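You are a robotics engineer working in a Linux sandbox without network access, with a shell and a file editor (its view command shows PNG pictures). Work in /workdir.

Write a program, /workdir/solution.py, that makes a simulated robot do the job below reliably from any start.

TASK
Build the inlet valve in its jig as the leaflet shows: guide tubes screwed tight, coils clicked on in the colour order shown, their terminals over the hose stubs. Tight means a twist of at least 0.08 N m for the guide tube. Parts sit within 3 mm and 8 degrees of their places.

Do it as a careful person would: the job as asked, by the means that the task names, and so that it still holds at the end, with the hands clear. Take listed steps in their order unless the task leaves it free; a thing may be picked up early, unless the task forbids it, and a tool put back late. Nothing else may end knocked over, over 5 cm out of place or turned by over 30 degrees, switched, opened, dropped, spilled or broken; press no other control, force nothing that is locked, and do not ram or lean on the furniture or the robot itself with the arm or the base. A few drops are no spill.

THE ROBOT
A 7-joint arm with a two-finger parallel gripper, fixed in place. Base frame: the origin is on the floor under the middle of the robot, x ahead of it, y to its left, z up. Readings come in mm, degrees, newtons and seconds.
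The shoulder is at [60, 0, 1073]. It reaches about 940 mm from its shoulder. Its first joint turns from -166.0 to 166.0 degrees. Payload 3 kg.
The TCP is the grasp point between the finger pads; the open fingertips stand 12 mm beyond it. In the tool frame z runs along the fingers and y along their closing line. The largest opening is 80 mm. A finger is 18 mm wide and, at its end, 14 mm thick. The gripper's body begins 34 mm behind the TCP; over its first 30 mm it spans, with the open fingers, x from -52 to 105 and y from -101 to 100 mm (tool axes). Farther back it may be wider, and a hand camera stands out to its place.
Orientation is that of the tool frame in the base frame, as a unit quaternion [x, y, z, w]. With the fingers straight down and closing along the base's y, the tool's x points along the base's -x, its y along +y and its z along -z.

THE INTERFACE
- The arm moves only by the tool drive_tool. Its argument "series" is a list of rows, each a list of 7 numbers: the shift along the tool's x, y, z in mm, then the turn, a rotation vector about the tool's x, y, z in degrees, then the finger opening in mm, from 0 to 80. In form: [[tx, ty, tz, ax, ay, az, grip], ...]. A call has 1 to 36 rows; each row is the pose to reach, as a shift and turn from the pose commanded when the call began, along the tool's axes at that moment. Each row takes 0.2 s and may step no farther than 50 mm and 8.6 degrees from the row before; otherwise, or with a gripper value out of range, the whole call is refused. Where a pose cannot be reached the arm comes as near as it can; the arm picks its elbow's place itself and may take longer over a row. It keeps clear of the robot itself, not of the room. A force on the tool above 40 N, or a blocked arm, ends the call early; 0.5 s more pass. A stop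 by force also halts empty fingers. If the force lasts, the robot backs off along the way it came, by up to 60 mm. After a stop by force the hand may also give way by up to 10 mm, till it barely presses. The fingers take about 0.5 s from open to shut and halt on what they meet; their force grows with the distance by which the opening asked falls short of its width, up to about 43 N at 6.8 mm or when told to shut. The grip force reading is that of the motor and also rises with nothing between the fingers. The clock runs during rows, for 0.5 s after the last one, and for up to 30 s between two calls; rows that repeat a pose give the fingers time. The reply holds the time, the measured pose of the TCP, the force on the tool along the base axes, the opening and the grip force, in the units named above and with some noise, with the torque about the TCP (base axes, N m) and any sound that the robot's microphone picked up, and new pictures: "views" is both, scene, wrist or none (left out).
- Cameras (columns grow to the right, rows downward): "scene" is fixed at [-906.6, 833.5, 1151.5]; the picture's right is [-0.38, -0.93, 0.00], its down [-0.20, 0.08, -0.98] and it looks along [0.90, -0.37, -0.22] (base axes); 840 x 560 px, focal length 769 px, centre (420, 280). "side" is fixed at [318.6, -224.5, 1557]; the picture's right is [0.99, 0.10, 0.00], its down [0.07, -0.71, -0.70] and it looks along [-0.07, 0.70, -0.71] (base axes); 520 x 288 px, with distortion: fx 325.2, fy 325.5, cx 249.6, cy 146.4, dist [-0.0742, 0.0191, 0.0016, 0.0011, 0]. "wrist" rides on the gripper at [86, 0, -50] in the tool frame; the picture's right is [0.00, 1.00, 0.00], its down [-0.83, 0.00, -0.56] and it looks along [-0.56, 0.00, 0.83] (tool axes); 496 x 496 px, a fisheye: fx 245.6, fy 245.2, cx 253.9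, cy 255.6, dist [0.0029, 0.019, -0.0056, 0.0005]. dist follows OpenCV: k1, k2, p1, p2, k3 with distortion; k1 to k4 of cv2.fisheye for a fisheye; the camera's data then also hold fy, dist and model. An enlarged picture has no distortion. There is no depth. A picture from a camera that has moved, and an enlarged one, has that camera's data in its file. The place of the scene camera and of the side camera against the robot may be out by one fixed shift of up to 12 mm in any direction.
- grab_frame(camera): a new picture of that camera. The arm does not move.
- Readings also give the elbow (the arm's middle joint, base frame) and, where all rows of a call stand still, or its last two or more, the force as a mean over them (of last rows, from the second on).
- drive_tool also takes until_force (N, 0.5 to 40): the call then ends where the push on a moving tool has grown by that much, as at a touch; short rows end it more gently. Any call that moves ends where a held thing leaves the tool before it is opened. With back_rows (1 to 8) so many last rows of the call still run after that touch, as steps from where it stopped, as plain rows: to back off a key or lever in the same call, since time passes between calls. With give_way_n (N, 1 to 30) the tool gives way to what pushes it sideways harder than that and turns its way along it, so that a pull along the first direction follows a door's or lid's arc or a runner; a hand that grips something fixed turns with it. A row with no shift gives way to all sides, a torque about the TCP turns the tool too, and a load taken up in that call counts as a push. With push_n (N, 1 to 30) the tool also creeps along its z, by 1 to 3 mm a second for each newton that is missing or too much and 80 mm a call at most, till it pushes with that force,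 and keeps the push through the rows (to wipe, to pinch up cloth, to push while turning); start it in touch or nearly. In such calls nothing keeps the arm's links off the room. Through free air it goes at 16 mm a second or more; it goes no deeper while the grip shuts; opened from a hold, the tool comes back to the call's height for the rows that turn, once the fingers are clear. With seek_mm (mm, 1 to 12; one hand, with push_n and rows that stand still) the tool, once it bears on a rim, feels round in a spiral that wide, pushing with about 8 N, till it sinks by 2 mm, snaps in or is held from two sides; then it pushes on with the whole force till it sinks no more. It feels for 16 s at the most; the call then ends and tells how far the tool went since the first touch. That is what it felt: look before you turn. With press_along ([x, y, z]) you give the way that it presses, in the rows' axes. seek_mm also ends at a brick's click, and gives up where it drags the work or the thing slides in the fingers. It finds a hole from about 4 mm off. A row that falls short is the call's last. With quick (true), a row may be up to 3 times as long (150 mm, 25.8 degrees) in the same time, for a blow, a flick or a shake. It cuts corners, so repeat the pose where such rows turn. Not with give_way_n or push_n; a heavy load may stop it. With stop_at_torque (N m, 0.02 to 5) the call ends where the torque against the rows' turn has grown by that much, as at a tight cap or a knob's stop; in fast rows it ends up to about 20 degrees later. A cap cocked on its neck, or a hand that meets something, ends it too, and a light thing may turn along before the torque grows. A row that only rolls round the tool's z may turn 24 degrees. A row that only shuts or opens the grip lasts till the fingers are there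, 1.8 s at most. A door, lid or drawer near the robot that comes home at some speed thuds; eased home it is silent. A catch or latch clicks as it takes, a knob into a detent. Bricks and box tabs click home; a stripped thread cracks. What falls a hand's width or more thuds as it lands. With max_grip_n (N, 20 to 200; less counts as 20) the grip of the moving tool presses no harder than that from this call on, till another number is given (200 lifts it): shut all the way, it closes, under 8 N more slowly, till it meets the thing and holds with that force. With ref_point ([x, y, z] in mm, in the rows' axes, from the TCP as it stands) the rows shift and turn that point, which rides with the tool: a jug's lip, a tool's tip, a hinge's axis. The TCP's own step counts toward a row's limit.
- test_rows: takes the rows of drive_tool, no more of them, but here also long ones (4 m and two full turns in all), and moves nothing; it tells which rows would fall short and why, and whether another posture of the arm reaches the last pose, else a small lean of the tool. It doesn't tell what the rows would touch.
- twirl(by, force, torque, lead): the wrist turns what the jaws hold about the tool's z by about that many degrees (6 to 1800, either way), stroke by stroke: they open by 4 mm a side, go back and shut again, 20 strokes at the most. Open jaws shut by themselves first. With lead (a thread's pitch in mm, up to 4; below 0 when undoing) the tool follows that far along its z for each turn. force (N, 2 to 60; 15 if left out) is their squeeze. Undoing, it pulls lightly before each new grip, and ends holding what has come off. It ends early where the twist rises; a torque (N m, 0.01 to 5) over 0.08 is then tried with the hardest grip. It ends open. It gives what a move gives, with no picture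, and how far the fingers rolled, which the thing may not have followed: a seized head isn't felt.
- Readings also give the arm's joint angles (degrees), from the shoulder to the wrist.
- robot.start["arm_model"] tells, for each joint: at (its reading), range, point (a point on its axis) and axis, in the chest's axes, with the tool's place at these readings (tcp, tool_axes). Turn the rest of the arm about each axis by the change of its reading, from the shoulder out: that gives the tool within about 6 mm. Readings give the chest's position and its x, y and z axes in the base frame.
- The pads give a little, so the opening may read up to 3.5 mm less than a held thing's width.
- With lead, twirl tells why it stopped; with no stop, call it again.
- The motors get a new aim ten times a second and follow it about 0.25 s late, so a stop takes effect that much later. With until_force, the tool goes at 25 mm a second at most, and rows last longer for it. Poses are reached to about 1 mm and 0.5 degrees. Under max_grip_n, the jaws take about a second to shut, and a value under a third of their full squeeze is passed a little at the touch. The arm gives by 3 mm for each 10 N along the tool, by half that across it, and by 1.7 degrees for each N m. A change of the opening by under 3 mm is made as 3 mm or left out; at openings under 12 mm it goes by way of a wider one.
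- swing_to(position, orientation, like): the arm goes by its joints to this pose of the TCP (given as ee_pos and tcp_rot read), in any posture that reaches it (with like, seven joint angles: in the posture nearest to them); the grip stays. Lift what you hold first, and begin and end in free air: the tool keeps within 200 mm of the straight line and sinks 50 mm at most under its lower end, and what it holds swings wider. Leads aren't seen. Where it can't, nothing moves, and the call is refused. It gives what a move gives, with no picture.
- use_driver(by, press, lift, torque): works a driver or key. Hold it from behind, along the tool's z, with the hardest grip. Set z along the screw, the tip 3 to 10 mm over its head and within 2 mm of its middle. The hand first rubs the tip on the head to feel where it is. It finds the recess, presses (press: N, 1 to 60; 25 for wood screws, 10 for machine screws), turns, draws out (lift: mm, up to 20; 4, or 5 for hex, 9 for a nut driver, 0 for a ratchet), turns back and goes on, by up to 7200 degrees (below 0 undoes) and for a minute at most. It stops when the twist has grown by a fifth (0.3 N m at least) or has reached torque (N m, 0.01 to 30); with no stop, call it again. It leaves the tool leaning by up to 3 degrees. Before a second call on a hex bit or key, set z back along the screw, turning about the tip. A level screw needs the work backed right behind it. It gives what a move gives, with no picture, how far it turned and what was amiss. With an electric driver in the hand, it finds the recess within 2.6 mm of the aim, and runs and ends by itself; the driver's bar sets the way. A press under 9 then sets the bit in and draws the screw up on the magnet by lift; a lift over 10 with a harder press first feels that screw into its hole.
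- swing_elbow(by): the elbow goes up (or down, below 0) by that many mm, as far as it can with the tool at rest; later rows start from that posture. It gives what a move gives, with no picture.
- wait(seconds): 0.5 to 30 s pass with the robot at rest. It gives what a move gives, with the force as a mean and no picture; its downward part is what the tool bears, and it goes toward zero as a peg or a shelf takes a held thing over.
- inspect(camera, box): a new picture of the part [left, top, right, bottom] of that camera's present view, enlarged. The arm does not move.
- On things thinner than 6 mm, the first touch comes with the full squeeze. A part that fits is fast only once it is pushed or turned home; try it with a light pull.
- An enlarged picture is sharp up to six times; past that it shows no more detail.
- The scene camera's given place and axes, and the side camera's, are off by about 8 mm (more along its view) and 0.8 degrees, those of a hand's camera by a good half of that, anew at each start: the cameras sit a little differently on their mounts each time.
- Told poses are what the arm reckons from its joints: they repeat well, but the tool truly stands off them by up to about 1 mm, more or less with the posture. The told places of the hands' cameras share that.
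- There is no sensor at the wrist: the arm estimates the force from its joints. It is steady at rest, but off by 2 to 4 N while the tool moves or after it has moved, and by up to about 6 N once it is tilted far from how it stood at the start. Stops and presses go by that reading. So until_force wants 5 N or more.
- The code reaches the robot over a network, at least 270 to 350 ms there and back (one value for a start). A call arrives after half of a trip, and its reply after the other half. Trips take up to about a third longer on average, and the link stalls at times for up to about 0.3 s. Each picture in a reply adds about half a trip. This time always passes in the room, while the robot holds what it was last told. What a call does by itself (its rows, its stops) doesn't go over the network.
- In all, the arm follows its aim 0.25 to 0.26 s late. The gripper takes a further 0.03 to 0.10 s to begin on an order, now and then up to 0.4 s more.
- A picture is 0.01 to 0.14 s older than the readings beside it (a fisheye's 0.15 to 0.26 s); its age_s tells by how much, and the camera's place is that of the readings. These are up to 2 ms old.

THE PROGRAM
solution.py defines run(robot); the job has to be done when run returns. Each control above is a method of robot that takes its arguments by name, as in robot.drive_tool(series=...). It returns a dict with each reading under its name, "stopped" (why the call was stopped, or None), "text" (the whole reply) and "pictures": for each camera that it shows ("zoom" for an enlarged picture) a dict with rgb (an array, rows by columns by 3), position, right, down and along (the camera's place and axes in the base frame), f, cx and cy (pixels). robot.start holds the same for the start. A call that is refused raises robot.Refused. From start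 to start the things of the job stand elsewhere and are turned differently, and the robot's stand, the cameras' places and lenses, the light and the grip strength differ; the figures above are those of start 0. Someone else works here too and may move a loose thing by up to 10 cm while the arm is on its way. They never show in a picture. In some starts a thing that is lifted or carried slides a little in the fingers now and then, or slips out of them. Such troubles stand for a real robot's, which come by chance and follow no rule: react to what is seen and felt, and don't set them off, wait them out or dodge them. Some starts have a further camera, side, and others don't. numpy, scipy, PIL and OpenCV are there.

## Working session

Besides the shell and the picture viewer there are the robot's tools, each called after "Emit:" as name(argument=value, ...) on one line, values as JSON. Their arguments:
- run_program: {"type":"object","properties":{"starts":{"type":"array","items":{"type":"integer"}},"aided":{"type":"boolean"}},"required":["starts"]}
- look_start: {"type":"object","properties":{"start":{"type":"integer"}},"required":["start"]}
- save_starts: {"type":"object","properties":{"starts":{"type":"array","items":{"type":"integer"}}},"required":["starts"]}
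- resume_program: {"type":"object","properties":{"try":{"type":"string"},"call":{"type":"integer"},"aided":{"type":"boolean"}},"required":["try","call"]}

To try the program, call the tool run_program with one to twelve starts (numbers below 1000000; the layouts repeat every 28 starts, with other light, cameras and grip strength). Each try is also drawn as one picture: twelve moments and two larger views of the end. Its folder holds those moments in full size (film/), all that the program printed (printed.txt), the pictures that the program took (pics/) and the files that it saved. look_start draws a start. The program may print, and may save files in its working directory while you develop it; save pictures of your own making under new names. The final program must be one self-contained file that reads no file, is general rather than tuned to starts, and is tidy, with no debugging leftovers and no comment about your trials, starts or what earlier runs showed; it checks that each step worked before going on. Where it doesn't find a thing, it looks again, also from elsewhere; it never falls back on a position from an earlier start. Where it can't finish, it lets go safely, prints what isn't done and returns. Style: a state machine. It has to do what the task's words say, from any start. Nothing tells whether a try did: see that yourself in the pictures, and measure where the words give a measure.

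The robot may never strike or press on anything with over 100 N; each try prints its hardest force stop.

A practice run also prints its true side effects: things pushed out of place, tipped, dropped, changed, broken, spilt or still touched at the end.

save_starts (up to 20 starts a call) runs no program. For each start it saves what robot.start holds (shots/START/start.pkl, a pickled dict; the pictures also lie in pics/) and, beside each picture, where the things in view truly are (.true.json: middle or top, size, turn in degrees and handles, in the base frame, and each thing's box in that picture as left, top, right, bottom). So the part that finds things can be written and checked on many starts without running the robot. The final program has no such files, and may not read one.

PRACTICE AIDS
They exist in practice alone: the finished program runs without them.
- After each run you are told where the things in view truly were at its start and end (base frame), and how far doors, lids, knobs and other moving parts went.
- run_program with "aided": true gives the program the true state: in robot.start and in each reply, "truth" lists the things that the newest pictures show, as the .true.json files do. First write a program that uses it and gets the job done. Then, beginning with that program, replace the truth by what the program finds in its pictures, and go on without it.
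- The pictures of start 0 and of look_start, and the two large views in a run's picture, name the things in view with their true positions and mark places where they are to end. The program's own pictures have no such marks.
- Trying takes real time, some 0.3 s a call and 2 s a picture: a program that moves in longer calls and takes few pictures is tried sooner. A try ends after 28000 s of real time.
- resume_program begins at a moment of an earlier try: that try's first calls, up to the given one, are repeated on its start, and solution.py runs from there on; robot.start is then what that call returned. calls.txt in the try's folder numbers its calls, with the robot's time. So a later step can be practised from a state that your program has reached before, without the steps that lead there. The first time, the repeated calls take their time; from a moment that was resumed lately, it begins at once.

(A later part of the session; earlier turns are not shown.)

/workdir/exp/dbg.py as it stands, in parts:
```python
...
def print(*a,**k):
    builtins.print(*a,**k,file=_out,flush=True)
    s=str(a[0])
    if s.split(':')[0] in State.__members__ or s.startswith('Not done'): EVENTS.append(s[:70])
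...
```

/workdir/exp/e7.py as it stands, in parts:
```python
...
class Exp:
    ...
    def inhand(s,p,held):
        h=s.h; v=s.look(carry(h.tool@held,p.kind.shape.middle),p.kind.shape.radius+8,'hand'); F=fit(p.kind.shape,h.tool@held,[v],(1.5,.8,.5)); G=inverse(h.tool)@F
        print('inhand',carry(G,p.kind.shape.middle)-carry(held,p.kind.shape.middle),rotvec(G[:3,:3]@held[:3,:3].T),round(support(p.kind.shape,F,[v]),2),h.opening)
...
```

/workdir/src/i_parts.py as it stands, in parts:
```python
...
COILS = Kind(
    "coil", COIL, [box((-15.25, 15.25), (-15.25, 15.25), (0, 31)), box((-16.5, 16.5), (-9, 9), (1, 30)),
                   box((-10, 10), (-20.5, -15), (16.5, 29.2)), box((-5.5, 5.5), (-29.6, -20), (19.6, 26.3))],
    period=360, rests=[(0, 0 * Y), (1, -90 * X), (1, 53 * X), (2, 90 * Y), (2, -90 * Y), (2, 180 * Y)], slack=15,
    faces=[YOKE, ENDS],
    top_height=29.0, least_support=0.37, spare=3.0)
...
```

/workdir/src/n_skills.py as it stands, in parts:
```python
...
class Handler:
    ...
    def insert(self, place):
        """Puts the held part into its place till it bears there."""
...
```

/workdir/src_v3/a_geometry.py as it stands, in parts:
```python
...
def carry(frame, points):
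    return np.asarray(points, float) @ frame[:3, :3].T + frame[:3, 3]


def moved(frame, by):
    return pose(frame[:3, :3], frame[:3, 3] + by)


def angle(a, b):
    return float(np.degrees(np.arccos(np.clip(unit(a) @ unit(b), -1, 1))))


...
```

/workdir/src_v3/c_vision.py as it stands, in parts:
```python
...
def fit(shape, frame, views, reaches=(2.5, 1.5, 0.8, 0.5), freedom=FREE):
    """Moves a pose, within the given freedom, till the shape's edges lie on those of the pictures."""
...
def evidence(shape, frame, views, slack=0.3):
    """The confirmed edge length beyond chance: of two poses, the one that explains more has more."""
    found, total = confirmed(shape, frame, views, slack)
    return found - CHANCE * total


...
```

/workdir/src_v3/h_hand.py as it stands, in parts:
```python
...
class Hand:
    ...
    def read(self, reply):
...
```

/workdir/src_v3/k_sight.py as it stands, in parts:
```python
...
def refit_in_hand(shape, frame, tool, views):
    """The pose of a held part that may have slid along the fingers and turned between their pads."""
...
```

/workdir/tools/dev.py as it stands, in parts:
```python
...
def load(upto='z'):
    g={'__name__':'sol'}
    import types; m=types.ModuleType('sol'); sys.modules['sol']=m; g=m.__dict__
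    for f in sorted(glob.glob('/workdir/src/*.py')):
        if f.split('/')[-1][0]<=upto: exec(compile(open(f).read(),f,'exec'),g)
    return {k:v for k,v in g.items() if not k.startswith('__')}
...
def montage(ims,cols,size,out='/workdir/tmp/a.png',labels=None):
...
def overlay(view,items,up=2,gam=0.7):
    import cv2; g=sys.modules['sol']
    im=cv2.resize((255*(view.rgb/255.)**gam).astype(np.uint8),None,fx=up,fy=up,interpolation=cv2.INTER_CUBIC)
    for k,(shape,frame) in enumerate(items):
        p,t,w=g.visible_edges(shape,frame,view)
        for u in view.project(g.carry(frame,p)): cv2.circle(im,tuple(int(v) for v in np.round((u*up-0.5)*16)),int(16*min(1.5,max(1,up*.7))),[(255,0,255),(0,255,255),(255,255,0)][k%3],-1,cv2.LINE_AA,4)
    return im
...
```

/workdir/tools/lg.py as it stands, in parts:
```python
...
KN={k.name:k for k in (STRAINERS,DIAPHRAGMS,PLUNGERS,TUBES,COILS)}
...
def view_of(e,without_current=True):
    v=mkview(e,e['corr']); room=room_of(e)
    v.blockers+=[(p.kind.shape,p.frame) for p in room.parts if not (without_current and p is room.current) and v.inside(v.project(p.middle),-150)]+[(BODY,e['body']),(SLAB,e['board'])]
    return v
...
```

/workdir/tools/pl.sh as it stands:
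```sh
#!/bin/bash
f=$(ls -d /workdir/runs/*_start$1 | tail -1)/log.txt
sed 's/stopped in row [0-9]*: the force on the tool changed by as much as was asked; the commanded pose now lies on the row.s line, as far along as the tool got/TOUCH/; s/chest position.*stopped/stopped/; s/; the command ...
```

```bash
cd /workdir && W=160 tools/pl.sh 110 | grep -v -E "^\[[0-9]+\] (SURVEY|FIND|CALIB|READ)" | grep -n "" | sed -n '18,235p' | cut -d: -f2- | grep -v -E "in hand|refit" | head -170
```

```text
GRASP: the strainer isn't where it was
[386] RECOVER  (real 269)
   locate yellow strainer [  80.4 -114.7   13.2] -> False  tilt 0 sup [0.22] #68
  sweep 1 [  80.39 -114.67    0.  ] () [('strainer', 'yellow', 1)]
   locate yellow strainer [ 42.4 -81.2  12.9] -> True [ 42.1 -81.2  13.2] tilt 0 sup [0.69] #73
[426] GRASP strainer [ 42.1 -81.2  13.2] tilt 0 lean 0 w 4 open 18 (real 286)
   body [-0.02 -0.06 -0.61] -0.1 0.47 2 #77
   inserted [-0.19  0.09  0.66] F [0.2, -3.8, 4.5]
[470] PRESS  (real 307)
      [472] stop: TOUCH | heard None F [-0.7 -2.6  2.2] at [-75.1   0.5  61.7] open 3.2 {}
   pressed 12 [-75.27   0.58  34.46] []
   body [0.11 0.25 0.25] 0.16 0.63 2 #80
   misfit [1.8 3.5] [-1.35  0.99  0.51] [ 1.8  3.  -0. ] 2 sup 0.59 credit 0.59
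Done: yellow strainer in the inlet
[486] GRASP diaphragm [ -35.9 -148.7   -4.5] tilt 0 lean 0 w 15 open 29 (real 316)
   body [-0.23  0.07 -0.04] -0.09 0.53 2 #84
   inserted [0.23 0.36 0.02] F [0.8, -1.3, 3.3]
[532] PRESS  (real 335)
      [534] stop: TOUCH | heard None F [ 0.  -2.4  2.4] at [-25.    0.6  47.6] open 13.9 {}
   pressed 12 [-24.84   0.29  23.02] []
   body [-0.04 -0.16 -0.15] -0.07 0.6 2 #87
   misfit [0.4 1. ] [0.04 0.27 0.25] [-0.7  0.7  2.4] 2 sup 0.57 credit 0.57
Done: diaphragm on seat 1
[548] GRASP diaphragm [-185.8 -118.9    9.5] tilt 0 lean 0 w 15 open 29 (real 343)
   body [0.12 0.22 0.23] 0.05 0.62 2 #91
   inserted [ 0.2   0.24 -0.14] F [-1.0, -3.2, 5.9]
[593] PRESS  (real 364)
      [595] stop: TOUCH | heard None F [ 1.  -2.3  1.7] at [25.1  1.  47.1] open 13.9 {}
   pressed 12 [25.2   0.67 22.86] []
   body [ 0.07  0.05 -0.16] 0.01 0.58 2 #94
   misfit [0.6 0.4] [-0.18  0.53  0.29] [0.3 0.3 3. ] 2 sup 0.57 credit 0.57
Done: diaphragm on seat 2
[609] RESTAGE diaphragm [-361.4  118.8    0.5] tilt 59 lean 26 w 15 to tilt 0 open 29 (real 376)
   swing refused
   swing refused
   swing refused
   swing refused
   swing refused
   swing refused
   swing refused
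   swing refused
   swing refused
   swing refused
   swing refused
      [666] stop: TOUCH | heard None F [ 2.4 -0.1  1.6] at [-203.8 -113.1   25.7] open 13.9 {}
   locate  diaphragm [-200.5 -108.4    9.5] -> True [-200.3 -108.2    9.5] tilt 0 sup [0.66] #99
[678] GRASP diaphragm [-200.3 -108.2    9.5] tilt 0 lean 0 w 15 open 29 (real 408)
   body [-0.09 -0.05 -0.07] -0.03 0.53 2 #103
   inserted [0.05 0.5  0.24] F [0.8, -0.2, 4.0]
[722] PRESS  (real 427)
      [724] stop: TOUCH | heard None F [-1.1 -1.   2.7] at [74.8  0.9 47.3] open 13.9 {}
   pressed 12 [74.88  0.69 23.24] []
   body [0.07 0.35 0.15] 0.08 0.56 2 #106
   misfit [0.8 1.1] [ 0.19 -0.27  0.75] [-0.9 -0.6 -2.3] 2 sup 0.55 credit 0.55
Done: diaphragm on seat 3
[738] GRASP plunger [-68.   59.1  14. ] tilt 0 lean 0 w 10 open 24 (real 435)
   body [ 0.18 -0.35  0.15] -0.01 0.53 2 #110
   inserted [-0.37 -0.05 -0.18] F [1.2, -2.1, 1.5]
[781] PRESS  (real 453)
      [783] stop: TOUCH | heard None F [ 0.1 -2.3  1.6] at [-25.2   1.1  57.4] open 9.0 {}
   pressed 12 [-25.58   0.45  33.82] []
   body [-0.27  0.17 -0.15] 0.02 0.58 2 #113
   misfit [0.6 0.5] [-0.02  0.63  0.15] [ 0.  -0.5 -4. ] 2 sup 0.74 credit 0.74
Done: plunger on seat 1
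[797] GRASP plunger [-94.9  51.   14. ] tilt 0 lean 0 w 10 open 24 (real 462)
      [822] stop: stopped in row 5: the held thing left the tool | heard None F [-0.9  0.3 -1.3] at [-95.   50.6  70.2] open 0.0 {}
GRASP: the part slipped out of the fingers
[822] RECOVER  (real 471)
   locate  plunger [-95.   50.5  14. ] -> True [-94.5  51.2  14. ] tilt 0 sup [0.68] #117
[833] GRASP plunger [-94.5  51.2  14. ] tilt 0 lean 0 w 10 open 24 (real 477)
   body [ 0.07  0.11 -0.1 ] -0.03 0.57 2 #121
   inserted [ 0.21  0.56 -0.01] F [0.3, -1.6, 3.4]
[877] PRESS  (real 497)
      [880] stop: TOUCH | heard None F [-1.1 -1.   4.3] at [25.1  1.4 57.6] open 9.3 {}
   pressed 12 [25.17  0.57 33.79] []
   body [-0.06  0.11 -0.06] -0.05 0.59 2 #124
   misfit [0.4 0.7] [-0.12  0.29  0.2 ] [ 0.3  0.6 -3.6] 2 sup 0.72 credit 0.72
Done: plunger on seat 2
[893] GRASP plunger [-70.  -97.7  14. ] tilt 0 lean 0 w 10 open 24 (real 506)
   body [-0.06 -0.11  0.09] 0.03 0.55 2 #128
      [939] stop: TOUCH | heard None F [-0.6 -1.   0.9] at [75.1  0.7 57.5] open 9.3 {}
   inserted [ 0.27 -0.11  0.24] F [-0.6, -1.0, 0.9]
[939] PRESS  (real 528)
      [941] stop: TOUCH | heard None F [ 0.3 -0.1  3. ] at [75.   1.2 57.4] open 9.3 {}
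   pressed 12 [75.11  0.41 34.14] []
   body [0.16 0.04 0.26] 0.03 0.59 2 #131
   misfit [0.2 0.3] [ 0.08 -0.14  0.14] [ 0.3 -0.1 -4.6] 2 sup 0.7 credit 0.7
Done: plunger on seat 3
[955] RESTAGE guide tube [79.9 92.6 12.6] tilt 102 lean 48 w 15 to tilt 0 open 29 (real 539)
      [992] stop: TOUCH | heard None F [ 1.1 -3.3  0.4] at [163.7  77.7  46.5] open 14.2 {}
   locate  guide tube [160.2  69.9  27.1] -> True [159.9  70.1  27.1] tilt 0 sup [0.69] #135
[1008] GRASP guide tube [159.9  70.1  27.1] tilt 0 lean 0 w 15 open 29 (real 565)
   body [-0.27 -0.05 -0.06] 0.05 0.58 2 #139
   inserted [-0.11 -0.85  4.47] F [-0.6, -3.0, 5.6]
[1051] TIGHTEN  (real 590)
      [1132] stop: the twist at the wrist rose to the torque asked for | heard None F [ 1.1 -1.7  1.2] at [-23.8  -0.2  70.1] open 24.4 {'fingers rolled': 339.0
   body [ 0.66 -0.69  0.12] -0.05 0.53 2 #142
   misfit [0.1 0.1] [ 0.06 -0.06  0.06] [ 0.1 -0.  -1.2] 2 sup 0.76 credit 0.76
Done: guide tube on seat 1
[1145] RESTAGE guide tube [381.  -10.9  -1.4] tilt 102 lean 48 w 15 to tilt 0 open 29 (real 656)
   SLID
   SLID
      [1192] stop: TOUCH | heard None F [ 2.5 -2.5  1.1] at [331.  -83.5  51.5] open 14.2 {}
   locate  guide tube [319.6 -80.4  27.1] -> True [321.6 -80.9  27.1] tilt 0 sup [0.54] #148
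[1203] GRASP guide tube [321.6 -80.9  27.1] tilt 0 lean 0 w 15 open 29 (real 688)
   body [-0.03 -0.09 -0.33] 0.0 0.61 2 #152
      [1250] stop: TOUCH | heard None F [ 0.2 -1.7  3. ] at [25.1 -0.6 73.3] open 14.5 {}
   inserted [-0.26 -0.1   4.67] F [0.2, -1.7, 3.0]
[1250] TIGHTEN  (real 713)
      [1324] stop: the twist at the wrist rose to the torque asked for | heard None F [ 0.4 -0.7  1.2] at [26.3  0.2 69.6] open 24.4 {'fingers rolled': 339.0, '
   body [0.26 0.23 0.11] 0.15 0.46 2 #155
   misfit [0.4 0.3] [-0.03 -0.12 -0.38] [-0.3 -0.   1.6] 2 sup 0.68 credit 0.68
Done: guide tube on seat 2
[1336] RESTAGE guide tube [376.6 129.9  -1.4] tilt 103 lean 34 w 15 to tilt 0 open 21 (real 773)
      [1378] stop: TOUCH | heard None F [ 4.9 -2.4  1.2] at [331.6 102.1  34.8] open 13.9 {}
   locate  guide tube [319.8 104.3  27.1] -> True [319.8 104.1  27.1] tilt 0 sup [0.6] #160
[1391] GRASP guide tube [319.8 104.1  27.1] tilt 0 lean 0 w 15 open 29 (real 795)
   body [-0.21  0.28 -0.02] 0.04 0.64 2 #164
   inserted [ 0.28 -0.2   4.58] F [-0.7, -3.2, 4.9]
[1437] TIGHTEN  (real 818)
      [1519] stop: the twist at the wrist rose to the torque asked for | heard None F [-0.4 -1.   0.6] at [76.2  0.1 70.1] open 24.4 {'fingers rolled': 349.0, '
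   body [ 0.16  0.39 -0.05] -0.17 0.45 2 #167
   misfit [0.2 0.2] [-0.11  0.05 -0.15] [0.1 0.2 0.8] 2 sup 0.65 credit 0.65
Done: guide tube on seat 3
[1532] GRASP coil [309.8  27.3  15.5] tilt 0 lean 0 w 33 open 47 (real 884)
   body [0.09 0.01 0.21] 0.02 0.51 2 #171
   SLID
      [1578] stop: TOUCH | heard None F [0.4 0.3 1.1] at [-24.3   2.1 101.2] open 31.9 {}
   FEEL from [-24.3   2.1 101.2]
      [1586] stop: stopped in row 3: it sank and bears again, or is held from two sides | heard None F [1.8 0.  3.1] at [-24.4   1.4  92.7] open 31.9 {}
   FEEL to [-24.4   1.4  92.7]
   body [-3.37 -2.56  8.8 ] 1.6 0.36 2 #174
   SLID
      [1604] stop: TOUCH | heard None F [ 0.6 -3.4  2.6] at [-25.2   1.2 113.8] open 31.9 {}
   FEEL from [-25.2   1.2 113.8]
   FEEL to [-23.6   0.9 113.7]
   body [ 0.43  0.17 -1.26] 0.07 0.36 2 #177
      [1638] stop: TOUCH | heard None F [ 0.8 -2.6  2.1] at [-22.8   0.7 113.9] open 31.9 {}
   FEEL from [-22.8   0.7 113.9]
   FEEL to [-21.   -4.2 113.9]
INSERT: the red coil on seat 1 doesn't go in
[1657] RECOVER  (real 960)
   locate red coil [240.3  70.   15.5] -> False  tilt 0 sup [0.34, 0.34] #182
  sweep 1 [240.35  69.98   0.  ] () [('coil', 'red', 1)]
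   locate red coil [239.   71.4  14.1] -> False  tilt 177 sup [0.14] #187
  sweep 10 [-344.  -92.    0.] () [('coil', 'red', 1)]
   locate red coil [239.4  70.6  13. ] -> False  tilt 179 sup [0.15] #209
   locate red coil [250.4  73.4  14.8] -> False  tilt 90 sup [0.14] #211
  sweep 3 [-80.  -5.   0.] (True,) [('coil', 'red', 1)]
  sweep 2 [-270.    0.    0.] (True,) [('coil', 'red', 1)]
  sweep 8 [240. 110.   0.] () [('coil', 'red', 1)]
   locate red coil [257.1  76.5  14.7] -> False  tilt 177 sup [0.15] #244
   locate red coil [249.8  69.2  15.4] -> False  tilt 179 sup [0.31, 0.29] #247
   locate red coil [239.4  73.1  14.3] -> False  tilt 4 sup [0.33, 0.3] #250
   locate red coil [267.6  81.   15.7] -> False  tilt 2 sup [0.14] #252
  sweep 7 [ 240. -130.    0.] () [('coil', 'red', 1)]
  sweep 7 [  0. -10.   0.] () [('coil', 'red', 1)]
  sweep 7 [-120.  230.    0.] () [('coil', 'red', 1)]
  sweep 7 [-360.  -10.    0.] () [('coil', 'red', 1)]
SURVEY: no coil is in sight
[2317] RECOVER  (real 1248)
FIND_BOARD: the valve body isn't in sight
[2336] RECOVER  (real 1256)
FIND_BOARD: the valve body isn't in sight
[2354] RECOVER  (real 1264)
FIND_BOARD: the valve body isn't in sight
[2372] RECOVER  (real 1271)
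FIND_BOARD: the valve body isn't in sight
[2390] RECOVER  (real 1279)
FIND_BOARD: the valve body isn't in sight
```

```bash
cd /workdir && export OMP_NUM_THREADS=1 OPENBLAS_NUM_THREADS=1 && W=200 tools/pl.sh 110 | grep -A24 "^\[1532\]"; python3 tools/lg.py 110 170 171 172 173 174 175 177 178 179 181 body
```

```text
[1532] GRASP coil [309.8  27.3  15.5] tilt 0 lean 0 w 33 open 47 (real 884)
   refit 2 [ 0.05  0.19 -0.84] 0.7 [0.66 0.64] #169
   body [0.09 0.01 0.21] 0.02 0.51 2 #171
   in hand 2.1 -9.1 sup 0.43 open 31.9 #172
   SLID
      [1578] stop: TOUCH | heard None F [0.4 0.3 1.1] at [-24.3   2.1 101.2] open 31.9 {}
   FEEL from [-24.3   2.1 101.2]
      [1586] stop: stopped in row 3: it sank and bears again, or is held from two sides | heard None F [1.8 0.  3.1] at [-24.4   1.4  92.7] open 31.9 {}
   FEEL to [-24.4   1.4  92.7]
   body [-3.37 -2.56  8.8 ] 1.6 0.36 2 #174
   in hand 2.6 1.2 sup 0.45 open 31.9 #175
   SLID
      [1604] stop: TOUCH | heard None F [ 0.6 -3.4  2.6] at [-25.2   1.2 113.8] open 31.9 {}
   FEEL from [-25.2   1.2 113.8]
   FEEL to [-23.6   0.9 113.7]
   body [ 0.43  0.17 -1.26] 0.07 0.36 2 #177
   in hand 0.1 0.4 sup 0.47 open 31.9 #178
      [1638] stop: TOUCH | heard None F [ 0.8 -2.6  2.1] at [-22.8   0.7 113.9] open 31.9 {}
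   FEEL from [-22.8   0.7 113.9]
   FEEL to [-21.   -4.2 113.9]
INSERT: the red coil on seat 1 doesn't go in
[1657] RECOVER  (real 960)
   in hand 0.1 -0.0 sup 0.5 open 31.9 #179
   locate red coil [240.3  70.   15.5] -> False  tilt 0 sup [0.34, 0.34] #182
[1692] SURVEY  (real 982)
```

View /workdir/tmp/a.png

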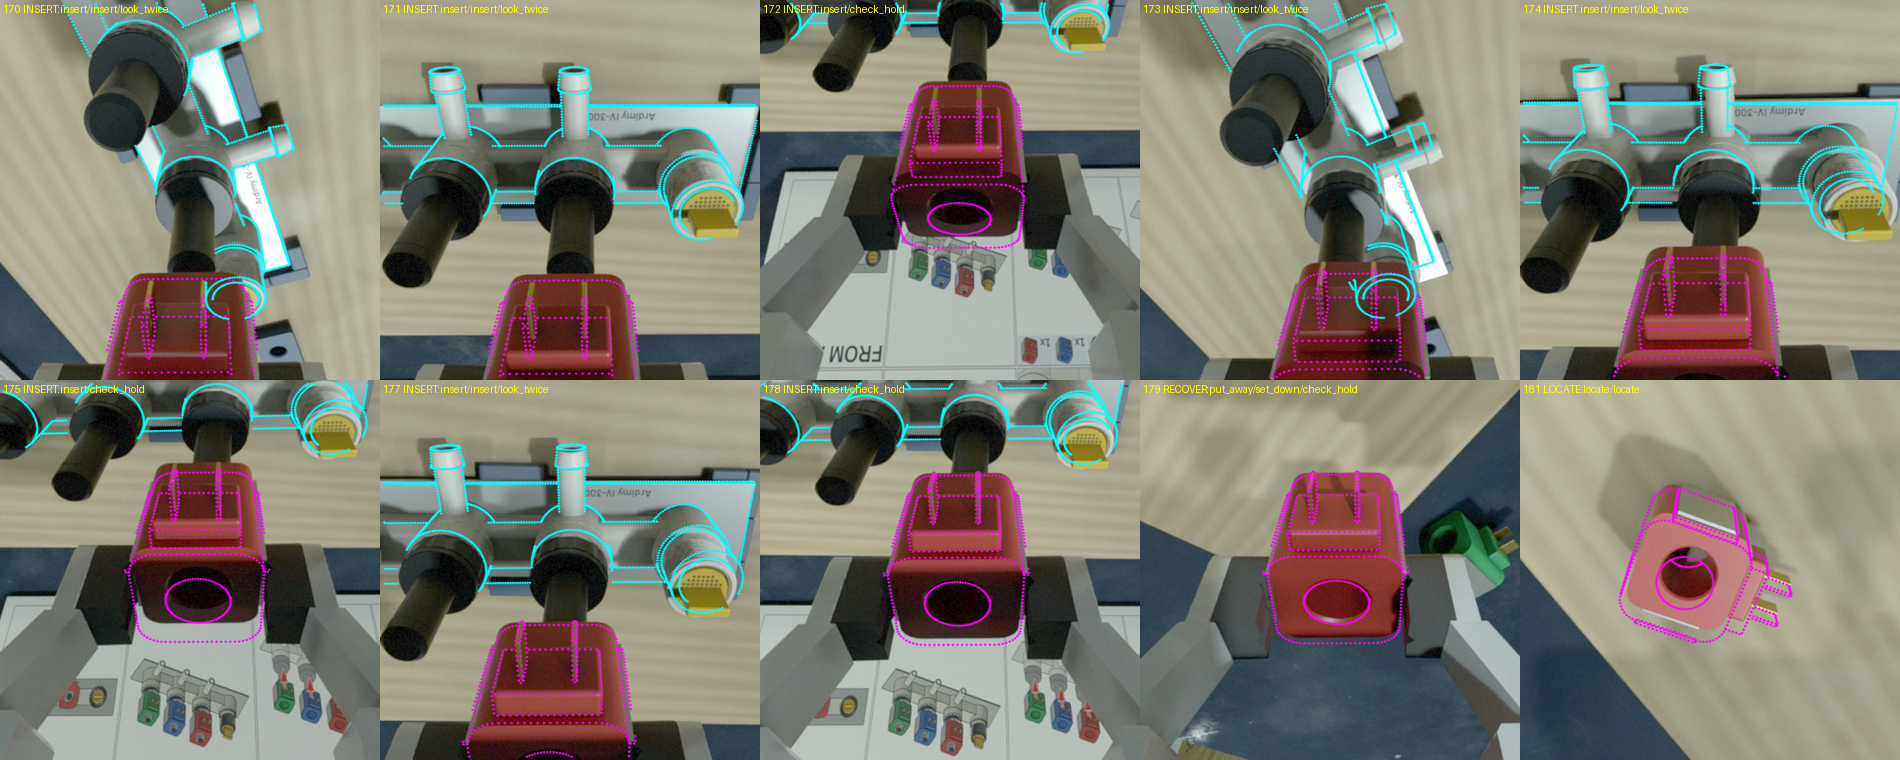

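```bash
cd /workdir && export OMP_NUM_THREADS=1 OPENBLAS_NUM_THREADS=1 && cat > tmp/s1.py <<'E'
import sys,glob,re
sys.path.insert(0,'/workdir/tools')
from lg import *
out=[]
for d in sorted(glob.glob('/workdir/runs/02[2-9]_start*')):
    try: txt=open(d+'/log.txt').read(); L=pickle.load(open(d+'/log.pkl','rb'))
    except Exception as ex: continue
    for m in re.finditer(r'in hand (\S+) (\S+) sup (\S+) open (\S+) #(\d+)\n(   SLID)?',txt):
        e=L[int(m[5])-1]
        if e['held']: out.append((d[-12:],int(m[5]),e,bool(m[6]),float(m[1]),float(m[2]),float(m[3])))
    del L
pickle.dump(out,open('/workdir/tmp/inhand.pkl','wb'))
print(len(out))
for d,n,e,s,a,b,c in out:
    if s:
        kind=KN[e['held'][0]]; F=e['T']@e['held'][1]
        tr=[t for t in (e['truth'] or []) if kind.name in t['name'] and np.linalg.norm(t['centre']-carry(F,kind.shape.middle))<20]
        off=(np.array(tr[0]['centre'])-carry(F,kind.shape.middle))@e['T'][:3,:3] if tr else None
        print(d,n,kind.name,e['tag'][:7],a,b,c,'lean',round(angle(e['T'][:3,2],-Z)),'true',off, tr and np.round(tr[0].get('size'),1))
E
python3 tmp/s1.py
```

```text
650
/024_start59 101 plunger RESTAGE 0.9 13.5 0.73 lean 66 true [-0.93 -0.47 -0.53] [10. 10. 28.]
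/024_start59 156 guide tube RESTAGE 5.2 30.0 0.46 lean 72 true [3.03 0.51 8.13] [31. 31. 54.]
/024_start60 172 guide tube RESTAGE 0.4 8.4 0.4 lean 0 true [-0.01  0.9   0.38] [31. 31. 54.]
/024_start60 202 guide tube RESTAGE 1.5 16.0 0.4 lean 0 true [-0.59  0.22  2.57] [31. 31. 54.]
/025_start63 134 guide tube RESTAGE -1.4 4.0 0.45 lean 24 true [-0.16 -0.11 -0.1 ] [31. 31. 54.]
/025_start63 211 coil INSERT: 2.7 -1.4 0.56 lean 0 true [-0.85  0.06  2.2 ] [33. 45. 31.]
/025_start74 147 guide tube RESTAGE -0.0 8.7 0.67 lean 78 true [0.03 0.53 0.25] [31. 31. 54.]
/025_start74 185 coil INSERT: 2.1 4.9 0.53 lean 0 true [-0.49  0.77  2.61] [33. 45. 31.]
/026_start69 172 plunger RESTAGE 2.0 18.1 0.69 lean 66 true [-0.39 -0.65  1.1 ] [10. 10. 28.]
/027_start76 179 plunger RECOVER -1.7 -3.5 0.65 lean 14 true [-1.35  0.93 -0.68] [10. 10. 28.]
/027_start78 145 diaphragm RESTAGE -1.3 2.1 0.79 lean 64 true [-0.49 -0.8  -0.42] [24. 24. 19.]
/027_start78 221 guide tube RESTAGE -1.8 -2.6 0.63 lean 78 true [-4.39 -1.1  -1.02] [31. 31. 54.]
/027_start78 361 coil RECOVER 1.9 -1.9 0.63 lean 0 true [-1.42  0.09  2.31] [33. 45. 31.]
/027_start78 392 coil INSERT: 3.3 -1.1 0.6 lean 0 true [ 0.62 -1.05  3.65] [33. 45. 31.]
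/027_start80 154 strainer RESTAGE -2.2 1.2 0.61 lean 63 true [-1.74 -0.64 -2.18] [20. 20. 27.]
/027_start81 129 diaphragm RESTAGE -1.6 1.1 0.75 lean 60 true [-2.54 -0.19  1.49] [24. 24. 19.]
/027_start81 373 guide tube RESTAGE 6.0 32.4 0.66 lean 78 true [ 5.4   0.08 15.74] [31. 31. 54.]
/027_start81 415 coil INSERT: 4.2 -0.6 0.57 lean 0 true [0.5  0.58 4.55] [33. 45. 31.]
/028_start93 88 diaphragm INSERT: 3.5 -0.8 0.7 lean 0 true [-0.38 -0.95  3.23] [24. 24. 19.]
/028_start93 162 coil INSERT: 3.2 -8.0 0.49 lean 0 true [-0.31 -0.29  4.24] [33. 45. 31.]
/028_start94 93 diaphragm INSERT: 1.7 -0.6 0.84 lean 0 true [-0.67 -0.34  3.25] [24. 24. 19.]
/028_start94 152 guide tube RESTAGE -6.7 15.0 0.5 lean 78 true [-1.91  1.18  0.1 ] [31. 31. 54.]
/028_start94 174 coil INSERT: 4.2 -5.3 0.56 lean 0 true [1.18 0.31 5.87] [33. 45. 31.]
/028_start96 197 coil RESTAGE -0.2 -11.2 0.66 lean 36 true [-0.28 -0.54  0.89] [33. 45. 31.]
029_start100 143 diaphragm INSERT: 1.6 -1.4 0.83 lean 0 true [-0.44  0.5   2.28] [24. 24. 19.]
029_start107 88 diaphragm INSERT: -1.4 -0.3 0.69 lean 0 true [-0.54 -0.85 -1.09] [24. 24. 19.]
029_start110 144 guide tube RESTAGE 1.6 -10.6 0.48 lean 54 true [0.93 0.67 0.3 ] [31. 31. 54.]
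029_start110 145 guide tube RESTAGE 1.2 10.9 0.53 lean 44 true [ 5.69  0.24 -2.22] [31. 31. 54.]
029_start110 172 coil INSERT: 2.1 -9.1 0.43 lean 0 true [-0.78 -0.24  3.5 ] [33. 45. 31.]
029_start110 175 coil INSERT: 2.6 1.2 0.45 lean 7 true [0.49 0.32 3.87] [33. 45. 31.]
/029_start97 81 diaphragm INSERT: 5.7 -2.3 0.76 lean 0 true [0.43 0.32 5.6 ] [24. 24. 19.]
```

```bash
cd /workdir && export OMP_NUM_THREADS=1 OPENBLAS_NUM_THREADS=1 && cat > tmp/s2.py <<'E'
import sys,glob,re
sys.path.insert(0,'/workdir/tools')
from lg import *
out=pickle.load(open('/workdir/tmp/inhand.pkl','rb'))
ims=[];lab=[]
for d,n,e,s,a,b,c in out:
    if not (s and e['tag'].startswith('INSERT')): continue
    kind=KN[e['held'][0]]; shape=kind.shape; T=e['T']; F=T@e['held'][1]; v=view_of(e,False); views=[v]
    tr=[t for t in (e['truth'] or []) if kind.name in t['name'] and np.linalg.norm(t['centre']-carry(F,kind.shape.middle))<20]
    off=(np.array(tr[0]['centre'])-carry(F,kind.shape.middle))@e['T'][:3,:3]
    A=refit_in_hand(shape,F,T,views)
    res=[]
    for fr in (np.r_[T[:3,2],0,0,0][:,None], np.c_[np.r_[T[:3,2],0,0,0],np.r_[T[:3,1],0,0,0]],np.c_[np.r_[T[:3,2],0,0,0],np.r_[T[:3,1],0,0,0],np.r_[T[:3,0],0,0,0]]):
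        fits=[fit(shape,moved(F,T[:3,2]*z),views,(1.2,.7,.5),fr) for z in np.arange(-3,10,1.5)]
        B=max(fits,key=lambda f:evidence(shape,f,views)); res.append(f"{(B[:3,3]-F[:3,3])@T[:3,:3]} ev {evidence(shape,B,views):.0f}")
    print(d,n,kind.name,'true',off,'| now',a,b,f"ev {evidence(shape,A,views):.0f} |",' | '.join(res))
    if kind is COILS and abs(b)>4: ims+= [overlay(v,[(shape,A)],up=2,gam=.6),overlay(v,[(shape,B)],up=2,gam=.6)]; lab+=[d,d]
montage(ims,4,480,labels=lab)
E
python3 tmp/s2.py
```

```text
/025_start63 211 coil true [-0.85  0.06  2.2 ] | now 2.7 -1.4 ev 111 | [ 0.   -0.    1.97] ev 93 | [-0.    0.23  2.52] ev 104 | [-0.88  0.08  3.23] ev 141
/025_start74 185 coil true [-0.49  0.77  2.61] | now 2.1 4.9 ev 97 | [ 0.  -0.   3.2] ev 139 | [-0.   0.   3.2] ev 138 | [-0.76 -0.06  3.62] ev 148
/027_start78 392 coil true [ 0.62 -1.05  3.65] | now 3.3 -1.1 ev 123 | [-0.    0.    3.08] ev 128 | [ 0.   -0.1   3.08] ev 125 | [-0.93  0.01  3.65] ev 147
/027_start81 415 coil true [0.5  0.58 4.55] | now 4.2 -0.6 ev 115 | [ 0.   -0.    4.07] ev 118 | [-0.    0.07  4.08] ev 114 | [-1.  -0.1  5.1] ev 148
/028_start93 88 diaphragm true [-0.38 -0.95  3.23] | now 3.5 -0.8 ev 87 | [ 0.   -0.    3.37] ev 83 | [0.   0.27 3.32] ev 104 | [-0.51  0.24  3.77] ev 104
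/028_start93 162 coil true [-0.31 -0.29  4.24] | now 3.2 -8.0 ev 122 | [ 0.   -0.    3.92] ev 100 | [-0.    0.05  3.97] ev 97 | [-1.11  0.07  5.01] ev 108
/028_start94 93 diaphragm true [-0.67 -0.34  3.25] | now 1.7 -0.6 ev 92 | [0.   0.   1.68] ev 104 | [ 0.   -0.12  1.71] ev 108 | [-0.42 -0.13  2.  ] ev 110
/028_start94 174 coil true [1.18 0.31 5.87] | now 4.2 -5.3 ev 152 | [-0.   -0.    4.53] ev 157 | [0.   0.02 4.53] ev 156 | [-1.08 -0.12  5.41] ev 196
029_start100 143 diaphragm true [-0.44  0.5   2.28] | now 1.6 -1.4 ev 100 | [0.   0.   1.63] ev 93 | [ 0.   -0.04  1.64] ev 93 | [-0.63 -0.01  2.05] ev 97
029_start107 88 diaphragm true [-0.54 -0.85 -1.09] | now -1.4 -0.3 ev 78 | [ 0.    0.   -1.31] ev 80 | [ 0.   -0.07 -1.32] ev 80 | [-0.85 -0.05 -0.52] ev 93
029_start110 172 coil true [-0.78 -0.24  3.5 ] | now 2.1 -9.1 ev 99 | [ 0.   -0.    2.93] ev 104 | [0.   0.2  2.93] ev 115 | [-1.21 -0.08  3.83] ev 139
029_start110 175 coil true [0.49 0.32 3.87] | now 2.6 1.2 ev 106 | [ 0.   -0.    4.64] ev 120 | [ 0.   -0.17  4.63] ev 130 | [-0.34 -0.18  4.79] ev 133
/029_start97 81 diaphragm true [0.43 0.32 5.6 ] | now 5.7 -2.3 ev 99 | [-0.    0.    5.41] ev 105 | [ 0.   -0.08  5.42] ev 108 | [-0.34 -0.08  5.68] ev 108
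```

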